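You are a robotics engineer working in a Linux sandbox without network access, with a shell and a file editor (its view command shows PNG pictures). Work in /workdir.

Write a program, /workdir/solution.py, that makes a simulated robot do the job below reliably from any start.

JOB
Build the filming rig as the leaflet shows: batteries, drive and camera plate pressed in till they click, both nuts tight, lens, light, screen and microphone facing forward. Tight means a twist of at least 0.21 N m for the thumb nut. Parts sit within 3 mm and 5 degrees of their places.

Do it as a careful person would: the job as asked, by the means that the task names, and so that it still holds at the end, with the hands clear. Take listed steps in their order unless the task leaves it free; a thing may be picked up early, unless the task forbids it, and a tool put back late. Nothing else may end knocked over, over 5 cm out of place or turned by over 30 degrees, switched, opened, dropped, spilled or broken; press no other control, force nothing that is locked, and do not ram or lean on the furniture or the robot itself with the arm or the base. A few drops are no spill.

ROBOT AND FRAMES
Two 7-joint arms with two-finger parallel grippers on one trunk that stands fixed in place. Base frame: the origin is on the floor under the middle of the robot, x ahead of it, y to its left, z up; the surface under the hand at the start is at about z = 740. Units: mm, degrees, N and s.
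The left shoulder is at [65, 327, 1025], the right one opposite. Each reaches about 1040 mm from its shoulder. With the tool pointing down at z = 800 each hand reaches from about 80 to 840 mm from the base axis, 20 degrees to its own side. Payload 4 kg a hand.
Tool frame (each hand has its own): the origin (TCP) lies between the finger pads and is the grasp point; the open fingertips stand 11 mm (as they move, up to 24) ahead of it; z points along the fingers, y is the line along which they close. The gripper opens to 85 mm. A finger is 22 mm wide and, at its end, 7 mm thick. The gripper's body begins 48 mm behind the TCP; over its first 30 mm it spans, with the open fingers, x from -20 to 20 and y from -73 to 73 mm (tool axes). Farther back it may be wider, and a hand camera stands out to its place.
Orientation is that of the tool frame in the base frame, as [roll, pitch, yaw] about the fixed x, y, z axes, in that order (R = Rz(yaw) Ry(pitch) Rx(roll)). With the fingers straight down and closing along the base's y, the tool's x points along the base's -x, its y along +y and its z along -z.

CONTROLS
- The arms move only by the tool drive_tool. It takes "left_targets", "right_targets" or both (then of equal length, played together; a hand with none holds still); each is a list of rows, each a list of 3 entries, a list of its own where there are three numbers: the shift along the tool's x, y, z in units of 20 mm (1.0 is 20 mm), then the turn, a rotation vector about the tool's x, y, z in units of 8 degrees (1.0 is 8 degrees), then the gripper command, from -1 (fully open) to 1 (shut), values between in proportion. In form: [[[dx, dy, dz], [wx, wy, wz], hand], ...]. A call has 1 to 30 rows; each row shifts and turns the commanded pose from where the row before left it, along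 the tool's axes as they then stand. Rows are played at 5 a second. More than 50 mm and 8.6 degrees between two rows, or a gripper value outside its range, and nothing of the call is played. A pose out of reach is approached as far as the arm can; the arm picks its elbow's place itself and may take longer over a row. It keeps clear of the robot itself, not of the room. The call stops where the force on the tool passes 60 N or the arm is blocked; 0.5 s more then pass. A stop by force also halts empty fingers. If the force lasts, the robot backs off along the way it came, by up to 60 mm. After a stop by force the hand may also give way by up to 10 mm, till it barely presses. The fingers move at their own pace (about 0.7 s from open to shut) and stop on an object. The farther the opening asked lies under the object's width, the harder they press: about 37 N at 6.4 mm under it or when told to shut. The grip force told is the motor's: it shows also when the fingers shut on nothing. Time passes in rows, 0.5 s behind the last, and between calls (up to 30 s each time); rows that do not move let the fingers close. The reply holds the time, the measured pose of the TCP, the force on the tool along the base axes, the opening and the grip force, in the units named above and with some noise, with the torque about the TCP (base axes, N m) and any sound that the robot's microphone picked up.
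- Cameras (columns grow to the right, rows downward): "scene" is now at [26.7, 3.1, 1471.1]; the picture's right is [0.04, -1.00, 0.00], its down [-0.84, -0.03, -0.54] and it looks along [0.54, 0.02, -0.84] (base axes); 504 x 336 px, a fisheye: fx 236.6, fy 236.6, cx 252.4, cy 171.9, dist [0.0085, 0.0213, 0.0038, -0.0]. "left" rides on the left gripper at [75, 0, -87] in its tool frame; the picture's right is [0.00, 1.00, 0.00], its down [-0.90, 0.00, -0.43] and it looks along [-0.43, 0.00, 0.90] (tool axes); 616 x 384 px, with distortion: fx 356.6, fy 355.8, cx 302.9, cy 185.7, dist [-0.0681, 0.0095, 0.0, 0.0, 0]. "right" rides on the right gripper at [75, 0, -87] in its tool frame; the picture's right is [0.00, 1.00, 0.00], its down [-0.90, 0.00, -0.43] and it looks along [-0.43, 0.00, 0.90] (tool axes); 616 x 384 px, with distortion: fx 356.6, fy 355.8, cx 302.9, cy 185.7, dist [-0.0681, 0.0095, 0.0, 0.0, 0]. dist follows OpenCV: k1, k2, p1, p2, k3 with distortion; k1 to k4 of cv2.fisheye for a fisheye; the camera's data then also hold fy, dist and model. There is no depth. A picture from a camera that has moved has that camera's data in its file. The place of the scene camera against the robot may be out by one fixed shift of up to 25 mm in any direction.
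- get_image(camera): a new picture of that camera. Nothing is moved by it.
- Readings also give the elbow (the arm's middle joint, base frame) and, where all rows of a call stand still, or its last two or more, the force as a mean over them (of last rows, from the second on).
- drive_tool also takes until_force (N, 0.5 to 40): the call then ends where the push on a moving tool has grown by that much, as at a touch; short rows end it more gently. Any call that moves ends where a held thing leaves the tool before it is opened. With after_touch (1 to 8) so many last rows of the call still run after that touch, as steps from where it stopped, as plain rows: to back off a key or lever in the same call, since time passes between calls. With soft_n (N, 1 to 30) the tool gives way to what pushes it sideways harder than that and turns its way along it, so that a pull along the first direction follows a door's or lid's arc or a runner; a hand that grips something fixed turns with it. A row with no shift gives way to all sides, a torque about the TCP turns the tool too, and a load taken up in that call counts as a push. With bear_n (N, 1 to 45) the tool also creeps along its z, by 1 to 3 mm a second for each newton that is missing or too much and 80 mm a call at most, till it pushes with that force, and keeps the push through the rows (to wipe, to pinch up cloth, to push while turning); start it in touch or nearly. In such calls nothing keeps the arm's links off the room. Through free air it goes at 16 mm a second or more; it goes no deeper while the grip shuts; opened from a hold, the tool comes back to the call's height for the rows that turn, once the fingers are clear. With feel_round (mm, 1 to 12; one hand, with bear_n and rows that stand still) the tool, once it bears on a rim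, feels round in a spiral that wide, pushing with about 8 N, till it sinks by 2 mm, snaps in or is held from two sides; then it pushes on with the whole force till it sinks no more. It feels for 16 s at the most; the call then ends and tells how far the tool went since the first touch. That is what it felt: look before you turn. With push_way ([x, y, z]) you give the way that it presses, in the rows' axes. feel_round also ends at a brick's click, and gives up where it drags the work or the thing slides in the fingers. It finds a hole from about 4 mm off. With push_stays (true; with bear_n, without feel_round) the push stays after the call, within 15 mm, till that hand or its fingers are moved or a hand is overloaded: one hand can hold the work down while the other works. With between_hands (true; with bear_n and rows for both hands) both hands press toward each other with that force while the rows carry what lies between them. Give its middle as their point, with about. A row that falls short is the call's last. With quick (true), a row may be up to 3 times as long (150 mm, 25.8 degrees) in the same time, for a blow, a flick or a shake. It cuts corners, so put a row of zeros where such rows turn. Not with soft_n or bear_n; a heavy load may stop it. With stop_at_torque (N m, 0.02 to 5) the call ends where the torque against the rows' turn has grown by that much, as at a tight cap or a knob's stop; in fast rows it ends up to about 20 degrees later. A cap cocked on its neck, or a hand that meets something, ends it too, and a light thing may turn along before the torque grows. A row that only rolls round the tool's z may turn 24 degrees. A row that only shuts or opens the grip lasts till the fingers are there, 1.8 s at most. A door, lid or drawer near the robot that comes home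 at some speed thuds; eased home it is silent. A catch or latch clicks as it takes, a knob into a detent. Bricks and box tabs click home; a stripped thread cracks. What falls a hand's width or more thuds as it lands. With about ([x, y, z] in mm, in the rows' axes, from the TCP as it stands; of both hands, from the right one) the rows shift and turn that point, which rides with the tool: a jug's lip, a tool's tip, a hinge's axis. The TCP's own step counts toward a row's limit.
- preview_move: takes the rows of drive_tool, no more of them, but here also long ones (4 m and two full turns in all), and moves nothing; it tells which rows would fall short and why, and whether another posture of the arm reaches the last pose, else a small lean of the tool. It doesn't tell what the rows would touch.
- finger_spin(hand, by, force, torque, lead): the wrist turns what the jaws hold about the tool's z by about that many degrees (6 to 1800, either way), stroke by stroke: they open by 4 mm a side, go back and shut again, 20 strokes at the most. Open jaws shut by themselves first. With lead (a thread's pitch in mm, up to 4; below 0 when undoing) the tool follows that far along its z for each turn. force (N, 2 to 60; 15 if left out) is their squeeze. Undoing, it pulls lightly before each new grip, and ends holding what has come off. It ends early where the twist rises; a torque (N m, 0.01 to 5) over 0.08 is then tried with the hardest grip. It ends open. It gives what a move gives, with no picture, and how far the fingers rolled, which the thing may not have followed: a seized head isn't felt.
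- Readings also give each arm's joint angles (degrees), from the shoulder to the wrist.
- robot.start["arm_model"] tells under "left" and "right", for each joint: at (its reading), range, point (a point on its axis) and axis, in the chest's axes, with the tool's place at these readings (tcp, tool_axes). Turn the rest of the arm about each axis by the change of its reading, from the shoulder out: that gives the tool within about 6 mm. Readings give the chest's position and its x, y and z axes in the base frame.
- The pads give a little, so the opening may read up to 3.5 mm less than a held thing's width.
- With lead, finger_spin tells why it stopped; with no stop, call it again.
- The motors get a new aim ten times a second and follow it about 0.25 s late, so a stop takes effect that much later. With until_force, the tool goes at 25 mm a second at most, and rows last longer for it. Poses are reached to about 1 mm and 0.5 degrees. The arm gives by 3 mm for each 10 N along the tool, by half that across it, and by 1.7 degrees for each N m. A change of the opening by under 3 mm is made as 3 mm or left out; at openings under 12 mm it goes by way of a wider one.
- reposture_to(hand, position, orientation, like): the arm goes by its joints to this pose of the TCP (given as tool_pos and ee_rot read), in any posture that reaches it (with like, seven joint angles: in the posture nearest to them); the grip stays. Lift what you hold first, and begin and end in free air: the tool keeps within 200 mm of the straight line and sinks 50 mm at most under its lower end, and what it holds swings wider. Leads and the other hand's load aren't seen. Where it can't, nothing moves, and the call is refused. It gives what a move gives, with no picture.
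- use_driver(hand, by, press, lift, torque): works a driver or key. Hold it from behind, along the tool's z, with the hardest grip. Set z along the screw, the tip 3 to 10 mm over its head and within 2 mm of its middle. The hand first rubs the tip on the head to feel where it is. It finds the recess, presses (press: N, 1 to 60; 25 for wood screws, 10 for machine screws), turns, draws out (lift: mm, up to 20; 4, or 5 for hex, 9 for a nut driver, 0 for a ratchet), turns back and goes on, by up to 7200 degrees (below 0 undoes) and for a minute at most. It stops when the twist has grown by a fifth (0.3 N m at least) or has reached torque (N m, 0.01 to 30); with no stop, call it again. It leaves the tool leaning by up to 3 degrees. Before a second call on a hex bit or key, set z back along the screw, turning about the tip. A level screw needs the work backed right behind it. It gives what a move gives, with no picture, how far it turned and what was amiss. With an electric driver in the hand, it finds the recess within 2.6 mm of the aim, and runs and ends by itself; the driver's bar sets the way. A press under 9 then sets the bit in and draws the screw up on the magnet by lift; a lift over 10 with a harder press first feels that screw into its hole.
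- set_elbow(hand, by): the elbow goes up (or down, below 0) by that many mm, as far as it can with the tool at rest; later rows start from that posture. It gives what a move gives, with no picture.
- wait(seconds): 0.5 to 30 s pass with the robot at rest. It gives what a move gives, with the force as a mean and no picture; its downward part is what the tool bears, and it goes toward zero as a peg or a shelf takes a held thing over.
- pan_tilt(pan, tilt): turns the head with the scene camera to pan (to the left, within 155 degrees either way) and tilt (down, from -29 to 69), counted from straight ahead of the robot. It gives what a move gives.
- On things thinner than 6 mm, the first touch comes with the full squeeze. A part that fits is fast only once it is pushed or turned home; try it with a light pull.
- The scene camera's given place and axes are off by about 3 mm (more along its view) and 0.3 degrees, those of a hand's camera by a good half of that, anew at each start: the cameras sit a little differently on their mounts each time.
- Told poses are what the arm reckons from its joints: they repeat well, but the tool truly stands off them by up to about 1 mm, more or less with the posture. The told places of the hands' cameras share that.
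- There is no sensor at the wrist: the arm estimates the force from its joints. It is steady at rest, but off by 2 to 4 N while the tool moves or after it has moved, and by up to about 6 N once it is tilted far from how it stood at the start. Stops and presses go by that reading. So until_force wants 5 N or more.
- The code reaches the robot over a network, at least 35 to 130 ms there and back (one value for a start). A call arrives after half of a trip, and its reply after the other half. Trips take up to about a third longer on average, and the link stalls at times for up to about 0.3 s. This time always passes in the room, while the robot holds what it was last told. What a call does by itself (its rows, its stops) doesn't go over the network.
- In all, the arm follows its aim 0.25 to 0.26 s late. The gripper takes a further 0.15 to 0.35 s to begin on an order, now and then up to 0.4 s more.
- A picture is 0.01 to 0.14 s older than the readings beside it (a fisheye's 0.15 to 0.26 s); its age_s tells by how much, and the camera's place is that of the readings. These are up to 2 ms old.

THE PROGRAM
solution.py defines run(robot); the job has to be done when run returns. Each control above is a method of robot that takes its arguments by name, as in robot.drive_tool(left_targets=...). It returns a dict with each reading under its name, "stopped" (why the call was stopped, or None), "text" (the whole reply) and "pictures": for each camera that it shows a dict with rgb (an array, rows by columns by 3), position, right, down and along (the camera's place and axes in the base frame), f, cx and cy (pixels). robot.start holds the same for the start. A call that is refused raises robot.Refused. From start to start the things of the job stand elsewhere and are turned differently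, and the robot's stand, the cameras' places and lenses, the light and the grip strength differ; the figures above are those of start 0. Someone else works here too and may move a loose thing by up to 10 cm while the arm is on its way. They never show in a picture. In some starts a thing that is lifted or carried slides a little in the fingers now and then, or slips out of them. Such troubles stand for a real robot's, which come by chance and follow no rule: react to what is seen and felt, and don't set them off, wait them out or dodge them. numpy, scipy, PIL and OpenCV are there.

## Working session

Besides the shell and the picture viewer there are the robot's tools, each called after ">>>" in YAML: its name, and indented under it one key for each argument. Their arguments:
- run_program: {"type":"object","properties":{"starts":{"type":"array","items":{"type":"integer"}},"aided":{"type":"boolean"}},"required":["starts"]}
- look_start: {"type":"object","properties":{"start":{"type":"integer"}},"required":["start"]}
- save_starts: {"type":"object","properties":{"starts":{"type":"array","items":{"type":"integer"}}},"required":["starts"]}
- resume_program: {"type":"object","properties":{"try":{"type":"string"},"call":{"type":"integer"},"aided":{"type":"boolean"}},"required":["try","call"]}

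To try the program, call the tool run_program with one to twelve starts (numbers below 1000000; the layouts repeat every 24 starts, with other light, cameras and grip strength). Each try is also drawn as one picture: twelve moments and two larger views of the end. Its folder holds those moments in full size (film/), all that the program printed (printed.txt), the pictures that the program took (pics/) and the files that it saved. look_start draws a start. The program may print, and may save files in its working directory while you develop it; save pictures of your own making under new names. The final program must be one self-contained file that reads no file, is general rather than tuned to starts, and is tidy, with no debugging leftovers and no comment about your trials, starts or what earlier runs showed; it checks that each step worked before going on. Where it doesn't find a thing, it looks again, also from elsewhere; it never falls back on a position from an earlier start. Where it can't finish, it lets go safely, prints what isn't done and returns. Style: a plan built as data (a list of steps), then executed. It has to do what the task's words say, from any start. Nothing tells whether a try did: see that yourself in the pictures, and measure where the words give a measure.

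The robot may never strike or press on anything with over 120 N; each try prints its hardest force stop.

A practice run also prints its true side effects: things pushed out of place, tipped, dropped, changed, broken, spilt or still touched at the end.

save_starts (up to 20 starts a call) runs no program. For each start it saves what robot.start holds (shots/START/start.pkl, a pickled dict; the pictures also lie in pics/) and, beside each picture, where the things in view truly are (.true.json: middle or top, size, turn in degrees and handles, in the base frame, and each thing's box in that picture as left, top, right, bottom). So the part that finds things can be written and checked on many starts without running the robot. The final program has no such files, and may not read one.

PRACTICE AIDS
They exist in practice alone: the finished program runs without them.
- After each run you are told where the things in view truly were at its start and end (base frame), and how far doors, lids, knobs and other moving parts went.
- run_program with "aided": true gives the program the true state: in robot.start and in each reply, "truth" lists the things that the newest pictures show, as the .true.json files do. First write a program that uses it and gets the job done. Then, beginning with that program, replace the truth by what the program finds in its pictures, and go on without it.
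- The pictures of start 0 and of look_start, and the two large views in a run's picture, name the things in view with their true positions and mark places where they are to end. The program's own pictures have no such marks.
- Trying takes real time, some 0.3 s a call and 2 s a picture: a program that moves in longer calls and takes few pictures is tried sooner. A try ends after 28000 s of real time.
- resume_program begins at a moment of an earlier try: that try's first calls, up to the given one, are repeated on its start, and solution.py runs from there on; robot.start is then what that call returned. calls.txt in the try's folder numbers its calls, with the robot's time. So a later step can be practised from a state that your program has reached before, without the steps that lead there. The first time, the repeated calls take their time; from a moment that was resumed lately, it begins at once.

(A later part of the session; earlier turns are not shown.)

>>> run_program:
  starts: [288,289,290,291,292,293,294,295,296,297,298,299]

```text
start 288: the program ran to its end; ended at 1543 s after 729 calls; force stops 0; side effects: none; picture: runs/034_start288/film.png
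truly, at the start (base frame, mm): rig base middle [438.0, 33.0, 814.0], turned -89.0 degrees; wooden grip middle [526.0, 336.0, 798.0], turned -68.0 degrees; wooden grip middle [558.0, -233.0, 798.0], turned 106.0 degrees; video camera middle [377.0, 397.0, 784.0], turned -45.0 degrees; top bar middle [459.0, -384.0, 764.0], turned 173.0 degrees; video light middle [575.0, -163.0, 784.0], turned -173.0 degrees; warm filter middle [531.0, 425.0, 779.0], turned 1.0 degrees; sound receiver middle [583.0, 228.0, 776.0], turned 151.0 degrees; microphone cradle middle [317.0, -97.0, 770.0], turned -83.0 degrees; microphone middle [454.0, -267.0, 766.0], turned -89.0 degrees; rig battery middle [634.0, 165.0, 761.0], turned 39.0 degrees; thumb nut middle [337.0, 267.0, 755.0], turned -31.0 degrees; rig battery middle [622.0, 73.0, 761.0], turned -152.0 degrees; thumb nut middle [475.0, -308.0, 755.0], turned -86.0 degrees; video drive middle [590.0, -54.0, 778.0], turned 1.0 degrees; camera plate middle [317.0, 185.0, 758.0], turned -161.0 degrees
truly, at the end (base frame, mm): rig base middle [439.0, 33.0, 814.0], turned -89.0 degrees; wooden grip middle [416.0, 142.0, 814.0], turned -86.0 degrees; wooden grip middle [420.0, -78.0, 814.0], turned 107.0 degrees; video camera middle [401.0, 32.0, 814.0], turned -89.0 degrees; top bar middle [419.0, 33.0, 874.0], turned -89.0 degrees; video light middle [417.0, 93.0, 908.0], turned -89.0 degrees; warm filter middle [409.0, 93.0, 929.0], turned -89.0 degrees; sound receiver middle [418.0, 33.0, 900.0], turned -89.0 degrees; microphone cradle middle [419.0, -27.0, 894.0], turned -89.0 degrees; microphone middle [420.0, -27.0, 912.0], turned -89.0 degrees; rig battery middle [484.0, 48.0, 777.0], turned 91.0 degrees; thumb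 nut middle [417.0, 142.0, 879.0], turned 29.0 degrees; rig battery middle [483.0, 128.0, 777.0], turned -89.0 degrees; thumb nut middle [420.0, -78.0, 879.0], turned -56.0 degrees; video drive middle [490.0, -51.0, 794.0], turned 91.0 degrees
set the camera on its plate: the camera is not where it was
The rig is built.

start 289: the program ran to its end; ended at 1520 s after 701 calls; force stops 0; side effects: none; picture: runs/034_start289/film.png
truly, at the start (base frame, mm): rig base middle [493.0, -96.0, 814.0], turned -90.0 degrees; wooden grip middle [681.0, 38.0, 798.0], turned -113.0 degrees; wooden grip middle [656.0, -327.0, 798.0], turned 31.0 degrees; video camera middle [466.0, 369.0, 781.0], turned -146.0 degrees; top bar middle [353.0, -356.0, 756.0], turned -91.0 degrees; video light middle [602.0, -352.0, 784.0], turned 82.0 degrees; warm filter middle [594.0, 294.0, 779.0], turned 0.0 degrees; sound receiver middle [695.0, -77.0, 776.0], turned 160.0 degrees; microphone cradle middle [462.0, -341.0, 770.0], turned -54.0 degrees; microphone middle [542.0, -450.0, 761.0], turned -84.0 degrees; rig battery middle [593.0, 218.0, 761.0], turned 175.0 degrees; thumb nut middle [365.0, 96.0, 755.0], turned -16.0 degrees; rig battery middle [651.0, 139.0, 761.0], turned 94.0 degrees; thumb nut middle [453.0, -526.0, 755.0], turned 6.0 degrees; video drive middle [642.0, -186.0, 778.0], turned 0.0 degrees; camera plate middle [367.0, -4.0, 758.0], turned 116.0 degrees
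truly, at the end (base frame, mm): rig base middle [494.0, -96.0, 814.0], turned -90.0 degrees; wooden grip middle [475.0, 14.0, 814.0], turned 62.0 degrees; wooden grip middle [474.0, -207.0, 814.0], turned -104.0 degrees; video camera middle [457.0, -96.0, 814.0], turned -90.0 degrees; top bar middle [475.0, -96.0, 874.0], turned -90.0 degrees; video light middle [474.0, -36.0, 908.0], turned -90.0 degrees; warm filter middle [467.0, -36.0, 929.0], turned -90.0 degrees; sound receiver middle [475.0, -96.0, 900.0], turned -90.0 degrees; microphone cradle middle [475.0, -156.0, 894.0], turned 90.0 degrees; microphone middle [476.0, -156.0, 912.0], turned -90.0 degrees; rig battery middle [540.0, -1.0, 777.0], turned -89.0 degrees; thumb nut middle [474.0, 14.0, 879.0], turned 59.0 degrees; rig battery middle [540.0, -81.0, 777.0], turned -90.0 degrees; thumb nut middle [475.0, -206.0, 879.0], turned -150.0 degrees
The rig is built.

start 290: the program ran to its end; ended at 1687 s after 806 calls; force stops 0; side effects: none; picture: runs/034_start290/film.png
truly, at the start (base frame, mm): rig base middle [585.0, -140.0, 814.0], turned -90.0 degrees; wooden grip middle [631.0, 180.0, 798.0], turned 155.0 degrees; wooden grip middle [694.0, -467.0, 798.0], turned -77.0 degrees; video camera middle [508.0, 270.0, 784.0], turned -8.0 degrees; top bar middle [563.0, -586.0, 758.0], turned -16.0 degrees; video light middle [759.0, -358.0, 784.0], turned -159.0 degrees; warm filter middle [685.0, 250.0, 779.0], turned 0.0 degrees; sound receiver middle [678.0, 46.0, 776.0], turned 8.0 degrees; microphone cradle middle [530.0, -317.0, 770.0], turned -18.0 degrees; microphone middle [514.0, -434.0, 761.0], turned -52.0 degrees; rig battery middle [710.0, -12.0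, 761.0], turned -7.0 degrees; thumb nut middle [448.0, 145.0, 753.0], turned -87.0 degrees; rig battery middle [760.0, -162.0, 761.0], turned 21.0 degrees; thumb nut middle [476.0, -266.0, 755.0], turned 168.0 degrees; video drive middle [735.0, -230.0, 778.0], turned 0.0 degrees; camera plate middle [608.0, 103.0, 758.0], turned -19.0 degrees
truly, at the end (base frame, mm): rig base middle [589.0, -140.0, 814.0], turned -90.0 degrees; wooden grip middle [570.0, -30.0, 814.0], turned 154.0 degrees; wooden grip middle [569.0, -250.0, 814.0], turned 42.0 degrees; video camera middle [552.0, -140.0, 814.0], turned -90.0 degrees; top bar middle [570.0, -139.0, 874.0], turned 90.0 degrees; video light middle [569.0, -79.0, 908.0], turned -90.0 degrees; warm filter middle [562.0, -79.0, 929.0], turned -90.0 degrees; sound receiver middle [570.0, -140.0, 900.0], turned -91.0 degrees; microphone cradle middle [570.0, -200.0, 894.0], turned -90.0 degrees; microphone middle [570.0, -200.0, 912.0], turned -90.0 degrees; rig battery middle [635.0, -126.0, 777.0], turned 90.0 degrees; thumb nut middle [570.0, -30.0, 879.0], turned 40.0 degrees; rig battery middle [636.0, -46.0, 777.0], turned 90.0 degrees; thumb nut middle [568.0, -250.0, 879.0], turned -77.0 degrees; video drive middle [639.0, -226.0, 794.0], turned -91.0 degrees
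press in the right battery: stopped in row 5 (left hand): the held thing left the tool; the commanded pose is now the measured one
The rig is built.

start 291: the program ran to its end; ended at 1470 s after 691 calls; force stops 0; side effects: none; picture: runs/034_start291/film.png
truly, at the start (base frame, mm): rig base middle [585.0, -140.0, 814.0], turned -90.0 degrees; wooden grip middle [699.0, 176.0, 798.0], turned -144.0 degrees; wooden grip middle [736.0, -404.0, 798.0], turned -147.0 degrees; video camera middle [575.0, 174.0, 784.0], turned 171.0 degrees; top bar middle [625.0, -525.0, 766.0], turned 0.0 degrees; video light middle [790.0, -420.0, 784.0], turned -85.0 degrees; warm filter middle [685.0, 250.0, 779.0], turned 0.0 degrees; sound receiver middle [722.0, -1.0, 776.0], turned 45.0 degrees; microphone cradle middle [481.0, -449.0, 770.0], turned 142.0 degrees; microphone middle [596.0, -440.0, 766.0], turned -90.0 degrees; rig battery middle [781.0, -148.0, 761.0], turned -151.0 degrees; thumb nut middle [518.0, 279.0, 755.0], turned -150.0 degrees; rig battery middle [778.0, -276.0, 761.0], turned -161.0 degrees; thumb nut middle [466.0, -359.0, 755.0], turned 41.0 degrees; video drive middle [735.0, -230.0, 778.0], turned 0.0 degrees; camera plate middle [473.0, 63.0, 758.0], turned 98.0 degrees
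truly, at the end (base frame, mm): rig base middle [586.0, -139.0, 814.0], turned -90.0 degrees; wooden grip middle [566.0, -30.0, 814.0], turned -38.0 degrees; wooden grip middle [567.0, -249.0, 814.0], turned 92.0 degrees; video camera middle [549.0, -139.0, 814.0], turned -90.0 degrees; top bar middle [566.0, -139.0, 874.0], turned 90.0 degrees; video light middle [565.0, -79.0, 908.0], turned -90.0 degrees; warm filter middle [558.0, -79.0, 929.0], turned -90.0 degrees; sound receiver middle [566.0, -139.0, 900.0], turned -90.0 degrees; microphone cradle middle [566.0, -198.0, 894.0], turned -90.0 degrees; microphone middle [567.0, -198.0, 912.0], turned -89.0 degrees; rig battery middle [632.0, -44.0, 777.0], turned -90.0 degrees; thumb nut middle [566.0, -29.0, 879.0], turned -122.0 degrees; rig battery middle [632.0, -124.0, 777.0], turned -90.0 degrees; thumb nut middle [566.0, -249.0, 879.0], turned 102.0 degrees; video drive middle [636.0, -224.0, 794.0], turned -90.0 degrees
The rig is built.

start 292: the program ran to its end; ended at 1467 s after 678 calls; force stops 0; side effects: none; picture: runs/034_start292/film.png
truly, at the start (base frame, mm): rig base middle [535.0, -90.0, 814.0], turned -90.0 degrees; wooden grip middle [735.0, 210.0, 798.0], turned -94.0 degrees; wooden grip middle [718.0, -319.0, 798.0], turned 85.0 degrees; video camera middle [498.0, 250.0, 784.0], turned 6.0 degrees; top bar middle [508.0, -518.0, 762.0], turned -167.0 degrees; video light middle [705.0, -386.0, 784.0], turned -43.0 degrees; warm filter middle [635.0, 300.0, 779.0], turned 0.0 degrees; sound receiver middle [726.0, 73.0, 776.0], turned 84.0 degrees; microphone cradle middle [674.0, -246.0, 770.0], turned 136.0 degrees; microphone middle [458.0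, -333.0, 761.0], turned 145.0 degrees; rig battery middle [671.0, 67.0, 761.0], turned -108.0 degrees; thumb nut middle [397.0, -47.0, 752.0], turned -39.0 degrees; rig battery middle [730.0, -132.0, 761.0], turned 163.0 degrees; thumb nut middle [422.0, -208.0, 755.0], turned 52.0 degrees; video drive middle [685.0, -180.0, 778.0], turned 0.0 degrees; camera plate middle [540.0, 145.0, 758.0], turned -131.0 degrees
truly, at the end (base frame, mm): rig base middle [537.0, -91.0, 814.0], turned -90.0 degrees; wooden grip middle [516.0, 19.0, 814.0], turned 102.0 degrees; wooden grip middle [516.0, -201.0, 814.0], turned -154.0 degrees; video camera middle [499.0, -91.0, 814.0], turned -90.0 degrees; top bar middle [517.0, -91.0, 874.0], turned 90.0 degrees; video light middle [515.0, -31.0, 908.0], turned -90.0 degrees; warm filter middle [509.0, -31.0, 929.0], turned -90.0 degrees; sound receiver middle [517.0, -92.0, 900.0], turned -89.0 degrees; microphone middle [518.0, -151.0, 912.0], turned -90.0 degrees; thumb nut middle [516.0, 19.0, 879.0], turned 83.0 degrees; rig battery middle [583.0, -75.0, 777.0], turned 91.0 degrees; thumb nut middle [517.0, -201.0, 879.0], turned -174.0 degrees; video drive middle [587.0, -175.0, 794.0], turned -90.0 degrees
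The rig is built.

start 293: the program ran to its end; ended at 1530 s after 683 calls; force stops 0; side effects: none; picture: runs/034_start293/film.png
truly, at the start (base frame, mm): rig base middle [522.0, -39.0, 814.0], turned -97.0 degrees; wooden grip middle [767.0, 135.0, 798.0], turned -103.0 degrees; wooden grip middle [784.0, -263.0, 798.0], turned 100.0 degrees; video camera middle [578.0, 279.0, 784.0], turned 84.0 degrees; top bar middle [661.0, -540.0, 757.0], turned 6.0 degrees; video light middle [737.0, -410.0, 784.0], turned 23.0 degrees; warm filter middle [685.0, 300.0, 779.0], turned 0.0 degrees; sound receiver middle [700.0, 121.0, 776.0], turned 120.0 degrees; microphone cradle middle [568.0, -459.0, 770.0], turned 163.0 degrees; microphone middle [477.0, -270.0, 761.0], turned 43.0 degrees; rig battery middle [779.0, -36.0, 761.0], turned 34.0 degrees; thumb nut middle [497.0, 301.0, 755.0], turned 140.0 degrees; rig battery middle [764.0, -118.0, 761.0], turned 78.0 degrees; thumb nut middle [641.0, -319.0, 755.0], turned 165.0 degrees; video drive middle [735.0, -180.0, 778.0], turned 0.0 degrees; camera plate middle [476.0, 166.0, 758.0], turned -19.0 degrees
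truly, at the end (base frame, mm): rig base middle [524.0, -38.0, 814.0], turned -97.0 degrees; wooden grip middle [517.0, 74.0, 814.0], turned 144.0 degrees; wooden grip middle [490.0, -144.0, 814.0], turned -117.0 degrees; video camera middle [486.0, -34.0, 814.0], turned -97.0 degrees; top bar middle [504.0, -36.0, 874.0], turned 83.0 degrees; video light middle [511.0, 24.0, 908.0], turned -97.0 degrees; warm filter middle [504.0, 25.0, 929.0], turned 83.0 degrees; sound receiver middle [504.0, -36.0, 900.0], turned -97.0 degrees; microphone cradle middle [496.0, -95.0, 894.0], turned -97.0 degrees; microphone middle [496.0, -96.0, 912.0], turned -97.0 degrees; thumb nut middle [517.0, 73.0, 879.0], turned -171.0 degrees; rig battery middle [581.0, 50.0, 777.0], turned 83.0 degrees; thumb nut middle [490.0, -145.0, 879.0], turned -107.0 degrees; video drive middle [563.0, -129.0, 794.0], turned -97.0 degrees
The rig is built.

start 294: the program ran to its end; ended at 1998 s after 853 calls; force stops 0; side effects: none; picture: runs/034_start294/film.png
truly, at the start (base frame, mm): rig base middle [435.0, -40.0, 814.0], turned -90.0 degrees; wooden grip middle [630.0, 249.0, 798.0], turned -45.0 degrees; wooden grip middle [573.0, -235.0, 798.0], turned -160.0 degrees; video camera middle [353.0, 373.0, 784.0], turned 162.0 degrees; top bar middle [478.0, -459.0, 764.0], turned 0.0 degrees; video light middle [601.0, -287.0, 784.0], turned -178.0 degrees; warm filter middle [535.0, 350.0, 779.0], turned 0.0 degrees; sound receiver middle [491.0, 265.0, 776.0], turned -5.0 degrees; microphone cradle middle [468.0, -224.0, 770.0], turned 30.0 degrees; microphone middle [446.0, -340.0, 766.0], turned -90.0 degrees; rig battery middle [591.0, 140.0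, 761.0], turned 67.0 degrees; thumb nut middle [300.0, 165.0, 753.0], turned 60.0 degrees; rig battery middle [599.0, -43.0, 761.0], turned 75.0 degrees; thumb nut middle [299.0, -231.0, 753.0], turned -180.0 degrees; video drive middle [585.0, -130.0, 778.0], turned 0.0 degrees; camera plate middle [456.0, 142.0, 758.0], turned 65.0 degrees
truly, at the end (base frame, mm): rig base middle [437.0, -43.0, 814.0], turned -91.0 degrees; wooden grip middle [416.0, -152.0, 814.0], turned -165.0 degrees; wooden grip middle [419.0, 67.0, 814.0], turned -127.0 degrees; video camera middle [400.0, -43.0, 814.0], turned -91.0 degrees; top bar middle [417.0, -42.0, 874.0], turned 89.0 degrees; video light middle [417.0, 18.0, 908.0], turned -91.0 degrees; warm filter middle [410.0, 18.0, 929.0], turned -91.0 degrees; sound receiver middle [417.0, -42.0, 900.0], turned -91.0 degrees; microphone cradle middle [417.0, -102.0, 894.0], turned -91.0 degrees; microphone middle [417.0, -102.0, 912.0], turned -91.0 degrees; rig battery middle [484.0, 52.0, 777.0], turned 90.0 degrees; thumb nut middle [415.0, -152.0, 879.0], turned -147.0 degrees; rig battery middle [483.0, -28.0, 777.0], turned 89.0 degrees; thumb nut middle [419.0, 68.0, 879.0], turned 28.0 degrees; video drive middle [486.0, -128.0, 794.0], turned 89.0 degrees
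slide the left grip on: stopped in row 9 (left hand): the held thing left the tool; the commanded pose is now the measured one
The rig is built.

start 295: the program ran to its end; ended at 1522 s after 714 calls; force stops 0; side effects: none; picture: runs/034_start295/film.png
truly, at the start (base frame, mm): rig base middle [435.0, 10.0, 814.0], turned -90.0 degrees; wooden grip middle [553.0, 316.0, 798.0], turned 140.0 degrees; wooden grip middle [583.0, -163.0, 798.0], turned -120.0 degrees; video camera middle [398.0, 433.0, 784.0], turned -33.0 degrees; top bar middle [455.0, -427.0, 760.0], turned 13.0 degrees; video light middle [684.0, -308.0, 753.0], turned -109.0 degrees; warm filter middle [535.0, 400.0, 779.0], turned 0.0 degrees; sound receiver middle [465.0, 303.0, 776.0], turned -59.0 degrees; microphone cradle middle [380.0, -195.0, 770.0], turned 93.0 degrees; microphone middle [411.0, -245.0, 761.0], turned -93.0 degrees; rig battery middle [555.0, 158.0, 761.0], turned -172.0 degrees; thumb nut middle [328.0, 180.0, 755.0], turned 87.0 degrees; rig battery middle [597.0, -34.0, 761.0], turned 172.0 degrees; thumb nut middle [407.0, -320.0, 755.0], turned -170.0 degrees; video drive middle [585.0, -80.0, 778.0], turned 0.0 degrees; camera plate middle [307.0, 117.0, 758.0], turned 164.0 degrees
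truly, at the end (base frame, mm): rig base middle [436.0, 10.0, 814.0], turned -90.0 degrees; wooden grip middle [415.0, 121.0, 814.0], turned 18.0 degrees; wooden grip middle [415.0, -100.0, 814.0], turned 149.0 degrees; video camera middle [398.0, 10.0, 814.0], turned -90.0 degrees; top bar middle [416.0, 11.0, 874.0], turned 90.0 degrees; video light middle [415.0, 71.0, 908.0], turned -90.0 degrees; warm filter middle [409.0, 71.0, 929.0], turned -90.0 degrees; sound receiver middle [416.0, 11.0, 900.0], turned -90.0 degrees; microphone cradle middle [416.0, -49.0, 894.0], turned 90.0 degrees; microphone middle [417.0, -49.0, 912.0], turned -90.0 degrees; rig battery middle [482.0, 105.0, 777.0], turned -90.0 degrees; thumb nut middle [416.0, 120.0, 879.0], turned 136.0 degrees; rig battery middle [482.0, 25.0, 777.0], turned 90.0 degrees; thumb nut middle [416.0, -100.0, 879.0], turned -108.0 degrees; video drive middle [486.0, -75.0, 794.0], turned -90.0 degrees
The rig is built.

start 296: the program ran to its end; ended at 1529 s after 739 calls; force stops 0; side effects: none; picture: runs/034_start296/film.png
truly, at the start (base frame, mm): rig base middle [535.0, -37.0, 814.0], turned -91.0 degrees; wooden grip middle [645.0, 293.0, 798.0], turned -55.0 degrees; wooden grip middle [622.0, -405.0, 798.0], turned 179.0 degrees; video camera middle [495.0, 399.0, 784.0], turned -163.0 degrees; top bar middle [608.0, -452.0, 766.0], turned -176.0 degrees; video light middle [664.0, -257.0, 784.0], turned 117.0 degrees; warm filter middle [639.0, 352.0, 779.0], turned -1.0 degrees; sound receiver middle [708.0, -84.0, 776.0], turned -54.0 degrees; microphone cradle middle [574.0, -280.0, 770.0], turned -58.0 degrees; microphone middle [542.0, -337.0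, 766.0], turned -91.0 degrees; rig battery middle [578.0, 177.0, 761.0], turned -57.0 degrees; thumb nut middle [410.0, 260.0, 755.0], turned -117.0 degrees; rig battery middle [650.0, -186.0, 761.0], turned 173.0 degrees; thumb nut middle [395.0, -185.0, 752.0], turned -12.0 degrees; video drive middle [684.0, -128.0, 778.0], turned -1.0 degrees; camera plate middle [507.0, 146.0, 758.0], turned -2.0 degrees
truly, at the end (base frame, mm): rig base middle [536.0, -37.0, 814.0], turned -91.0 degrees; wooden grip middle [517.0, 74.0, 814.0], turned -175.0 degrees; wooden grip middle [515.0, -146.0, 814.0], turned 133.0 degrees; video camera middle [498.0, -35.0, 814.0], turned -91.0 degrees; top bar middle [516.0, -36.0, 874.0], turned -91.0 degrees; video light middle [517.0, 24.0, 908.0], turned -91.0 degrees; warm filter middle [509.0, 24.0, 929.0], turned -91.0 degrees; sound receiver middle [517.0, -36.0, 900.0], turned -91.0 degrees; microphone cradle middle [516.0, -97.0, 894.0], turned -91.0 degrees; microphone middle [517.0, -97.0, 912.0], turned -91.0 degrees; thumb nut middle [517.0, 74.0, 879.0], turned -47.0 degrees; rig battery middle [582.0, -22.0, 777.0], turned 90.0 degrees; thumb nut middle [514.0, -146.0, 879.0], turned 26.0 degrees
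stand the cradle in its shoe: the cradle is not where it was
The rig is built.

start 297: the program ran to its end; ended at 1801 s after 887 calls; force stops 0; side effects: none; picture: runs/034_start297/film.png
truly, at the start (base frame, mm): rig base middle [541.0, -98.0, 814.0], turned 78.0 degrees; wooden grip middle [783.0, 118.0, 798.0], turned -72.0 degrees; wooden grip middle [791.0, -306.0, 798.0], turned 16.0 degrees; video camera middle [531.0, 336.0, 784.0], turned 53.0 degrees; top bar middle [571.0, -455.0, 766.0], turned 10.0 degrees; video light middle [694.0, -300.0, 784.0], turned -114.0 degrees; warm filter middle [685.0, 300.0, 779.0], turned 0.0 degrees; sound receiver middle [732.0, -59.0, 776.0], turned -19.0 degrees; microphone cradle middle [563.0, -344.0, 770.0], turned 93.0 degrees; microphone middle [595.0, -390.0, 766.0], turned -90.0 degrees; rig battery middle [729.0, 132.0, 761.0], turned 95.0 degrees; thumb nut middle [445.0, 164.0, 752.0], turned -56.0 degrees; rig battery middle [642.0, 244.0, 761.0], turned -64.0 degrees; thumb nut middle [465.0, -332.0, 755.0], turned -108.0 degrees; video drive middle [735.0, -180.0, 778.0], turned 0.0 degrees; camera plate middle [608.0, 122.0, 758.0], turned -84.0 degrees
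truly, at the end (base frame, mm): rig base middle [542.0, -99.0, 814.0], turned 78.0 degrees; wooden grip middle [584.0, 6.0, 814.0], turned -174.0 degrees; wooden grip middle [540.0, -210.0, 814.0], turned 139.0 degrees; video camera middle [579.0, -106.0, 814.0], turned 78.0 degrees; top bar middle [562.0, -103.0, 874.0], turned 78.0 degrees; video light middle [551.0, -161.0, 908.0], turned 79.0 degrees; warm filter middle [558.0, -163.0, 929.0], turned -101.0 degrees; sound receiver middle [562.0, -102.0, 900.0], turned 78.0 degrees; microphone cradle middle [574.0, -44.0, 894.0], turned -102.0 degrees; microphone middle [573.0, -44.0, 912.0], turned 79.0 degrees; rig battery middle [494.0, -104.0, 777.0], turned 79.0 degrees; thumb nut middle [583.0, 5.0, 879.0], turned 55.0 degrees; rig battery middle [477.0, -182.0, 777.0], turned 78.0 degrees; thumb nut middle [539.0, -210.0, 879.0], turned -22.0 degrees; video drive middle [510.0, -5.0, 794.0], turned 79.0 degrees
stand the light in its shoe: stopped in row 5 (right hand): the held thing left the tool; the commanded pose is now the measured one
stand the light in its shoe: stopped in row 5 (right hand): the held thing left the tool; the commanded pose is now the measured one
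The rig is built.

start 298: the program ran to its end; ended at 1984 s after 866 calls; force stops 0; side effects: none; picture: runs/034_start298/film.png
truly, at the start (base frame, mm): rig base middle [384.0, -51.0, 814.0], turned -89.0 degrees; wooden grip middle [571.0, 34.0, 798.0], turned -155.0 degrees; wooden grip middle [663.0, -241.0, 757.0], turned 87.0 degrees; video camera middle [296.0, 354.0, 784.0], turned 136.0 degrees; top bar middle [411.0, -478.0, 762.0], turned -31.0 degrees; video light middle [495.0, -249.0, 784.0], turned -113.0 degrees; warm filter middle [478.0, 340.0, 779.0], turned 1.0 degrees; sound receiver middle [483.0, -27.0, 776.0], turned -78.0 degrees; microphone cradle middle [356.0, -302.0, 770.0], turned 102.0 degrees; microphone middle [398.0, -351.0, 766.0], turned -89.0 degrees; rig battery middle [572.0, 157.0, 761.0], turned 13.0 degrees; thumb nut middle [370.0, 252.0, 755.0], turned 90.0 degrees; rig battery middle [559.0, -88.0, 761.0], turned -161.0 degrees; thumb nut middle [404.0, -248.0, 755.0], turned -19.0 degrees; video drive middle [535.0, -139.0, 778.0], turned 1.0 degrees; camera plate middle [286.0, 209.0, 758.0], turned -4.0 degrees
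truly, at the end (base frame, mm): rig base middle [384.0, -52.0, 814.0], turned -89.0 degrees; wooden grip middle [363.0, 58.0, 814.0], turned -17.0 degrees; wooden grip middle [366.0, -162.0, 814.0], turned -40.0 degrees; video camera middle [346.0, -51.0, 814.0], turned -89.0 degrees; top bar middle [364.0, -52.0, 874.0], turned 91.0 degrees; video light middle [362.0, 8.0, 908.0], turned -89.0 degrees; warm filter middle [355.0, 8.0, 929.0], turned -89.0 degrees; sound receiver middle [363.0, -52.0, 900.0], turned -89.0 degrees; microphone cradle middle [364.0, -112.0, 894.0], turned 91.0 degrees; microphone middle [366.0, -112.0, 912.0], turned -89.0 degrees; rig battery middle [429.0, 44.0, 777.0], turned 91.0 degrees; thumb nut middle [363.0, 58.0, 879.0], turned 132.0 degrees; rig battery middle [430.0, -36.0, 777.0], turned 90.0 degrees; thumb nut middle [365.0, -162.0, 879.0], turned 162.0 degrees; video drive middle [435.0, -136.0, 794.0], turned 90.0 degrees
tighten the right thumb nut: the fingers met something beside the thumb nut
tighten the right thumb nut: the thumb nut lay where it could not be gripped
The rig is built.

start 299: the program ran to its end; ended at 1573 s after 750 calls; force stops 0; side effects: none; picture: runs/034_start299/film.png
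truly, at the start (base frame, mm): rig base middle [502.0, -158.0, 814.0], turned 87.0 degrees; wooden grip middle [590.0, 145.0, 798.0], turned 71.0 degrees; wooden grip middle [677.0, -512.0, 798.0], turned -26.0 degrees; video camera middle [452.0, 228.0, 784.0], turned -94.0 degrees; top bar middle [448.0, -558.0, 765.0], turned -139.0 degrees; video light middle [647.0, -382.0, 784.0], turned -138.0 degrees; warm filter middle [588.0, 245.0, 779.0], turned -1.0 degrees; sound receiver middle [541.0, 199.0, 776.0], turned 15.0 degrees; microphone cradle middle [358.0, -280.0, 770.0], turned -151.0 degrees; microphone middle [487.0, -410.0, 761.0], turned 106.0 degrees; rig battery middle [675.0, 39.0, 761.0], turned -105.0 degrees; thumb nut middle [366.0, 30.0, 755.0], turned -127.0 degrees; rig battery middle [653.0, -38.0, 761.0], turned -50.0 degrees; thumb nut middle [358.0, -134.0, 755.0], turned 89.0 degrees; video drive middle [631.0, -235.0, 778.0], turned -1.0 degrees; camera plate middle [489.0, 104.0, 758.0], turned 137.0 degrees
truly, at the end (base frame, mm): rig base middle [503.0, -158.0, 814.0], turned 87.0 degrees; wooden grip middle [529.0, -50.0, 814.0], turned 158.0 degrees; wooden grip middle [517.0, -268.0, 814.0], turned 120.0 degrees; video camera middle [541.0, -160.0, 814.0], turned 86.0 degrees; top bar middle [524.0, -159.0, 874.0], turned -93.0 degrees; video light middle [521.0, -219.0, 908.0], turned 87.0 degrees; warm filter middle [528.0, -219.0, 929.0], turned 87.0 degrees; sound receiver middle [523.0, -159.0, 900.0], turned 87.0 degrees; microphone cradle middle [527.0, -99.0, 894.0], turned -93.0 degrees; microphone middle [527.0, -99.0, 912.0], turned 87.0 degrees; rig battery middle [456.0, -170.0, 777.0], turned -93.0 degrees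; thumb nut middle [529.0, -49.0, 879.0], turned -43.0 degrees; rig battery middle [452.0, -250.0, 777.0], turned -93.0 degrees; thumb nut middle [517.0, -269.0, 879.0], turned -172.0 degrees; video drive middle [458.0, -70.0, 794.0], turned 87.0 degrees
lay the microphone in its cradle: the fingers met something beside the microphone
The rig is built.
```

View /workdir/runs/034_start294/film.png

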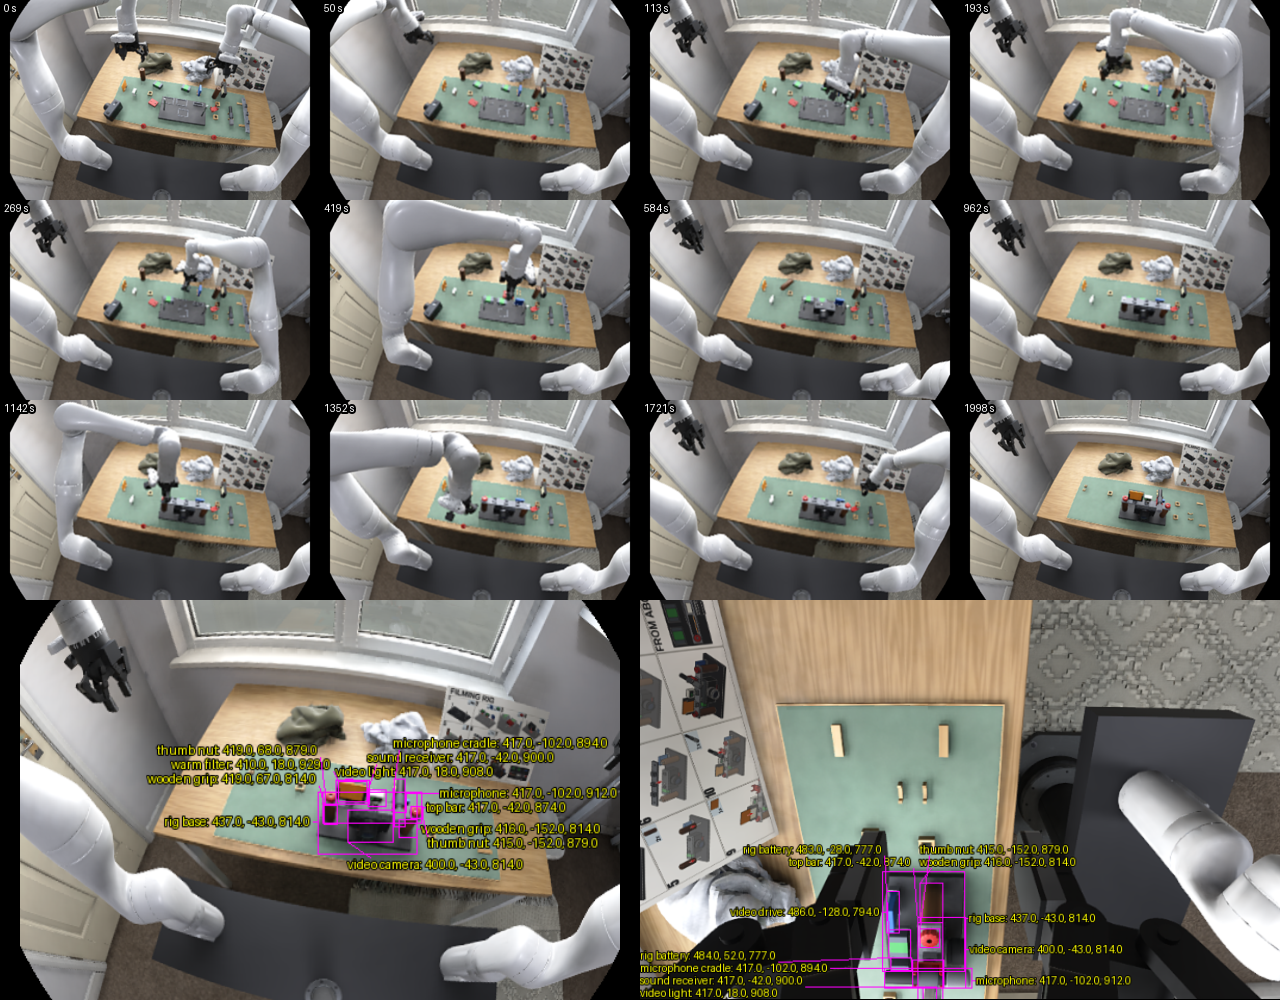

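>>> look_start:
  start: 21

```text
clock: 0.0
left_tool_pos: [427.2, 169.8, 1077.7]
left_ee_rot: [180.0, -0.1, 179.9]
left_contact_force: [0.0, 0.0, 0.0]
left_torque: [0.0, 0.0, 0.0]
left_grip_width: 85.1
left_grip_force: 0.1
left_joint angles: [3.5, 14.2, -26.0, 85.8, 6.2, 81.5, 150.3]
left_elbow: [161.2, 330.0, 1432.9]
right_tool_pos: [510.5, -187.2, 992.1]
right_ee_rot: [180.0, 0.0, 180.0]
right_contact_force: [0.0, 0.0, 0.0]
right_torque: [0.0, 0.0, 0.0]
right_grip_width: 85.1
right_grip_force: 0.1
right_joint angles: [-11.5, 32.6, -48.1, 83.6, 24.6, 74.7, 141.4]
right_elbow: [277.0, -381.9, 1382.1]
chest position: [-0.1, -0.0, 1024.9]
chest axes: [[1.0, 0.0, 0.0], [0.0, 1.0, 0.0], [0.0, 0.0, 1.0]]
head pan, tilt: [-16.0, 40.1]
pictures: runs/035_start21/pics/000_scene.png, runs/035_start21/pics/000_right.png, runs/035_start21/pics/000_left.png
```

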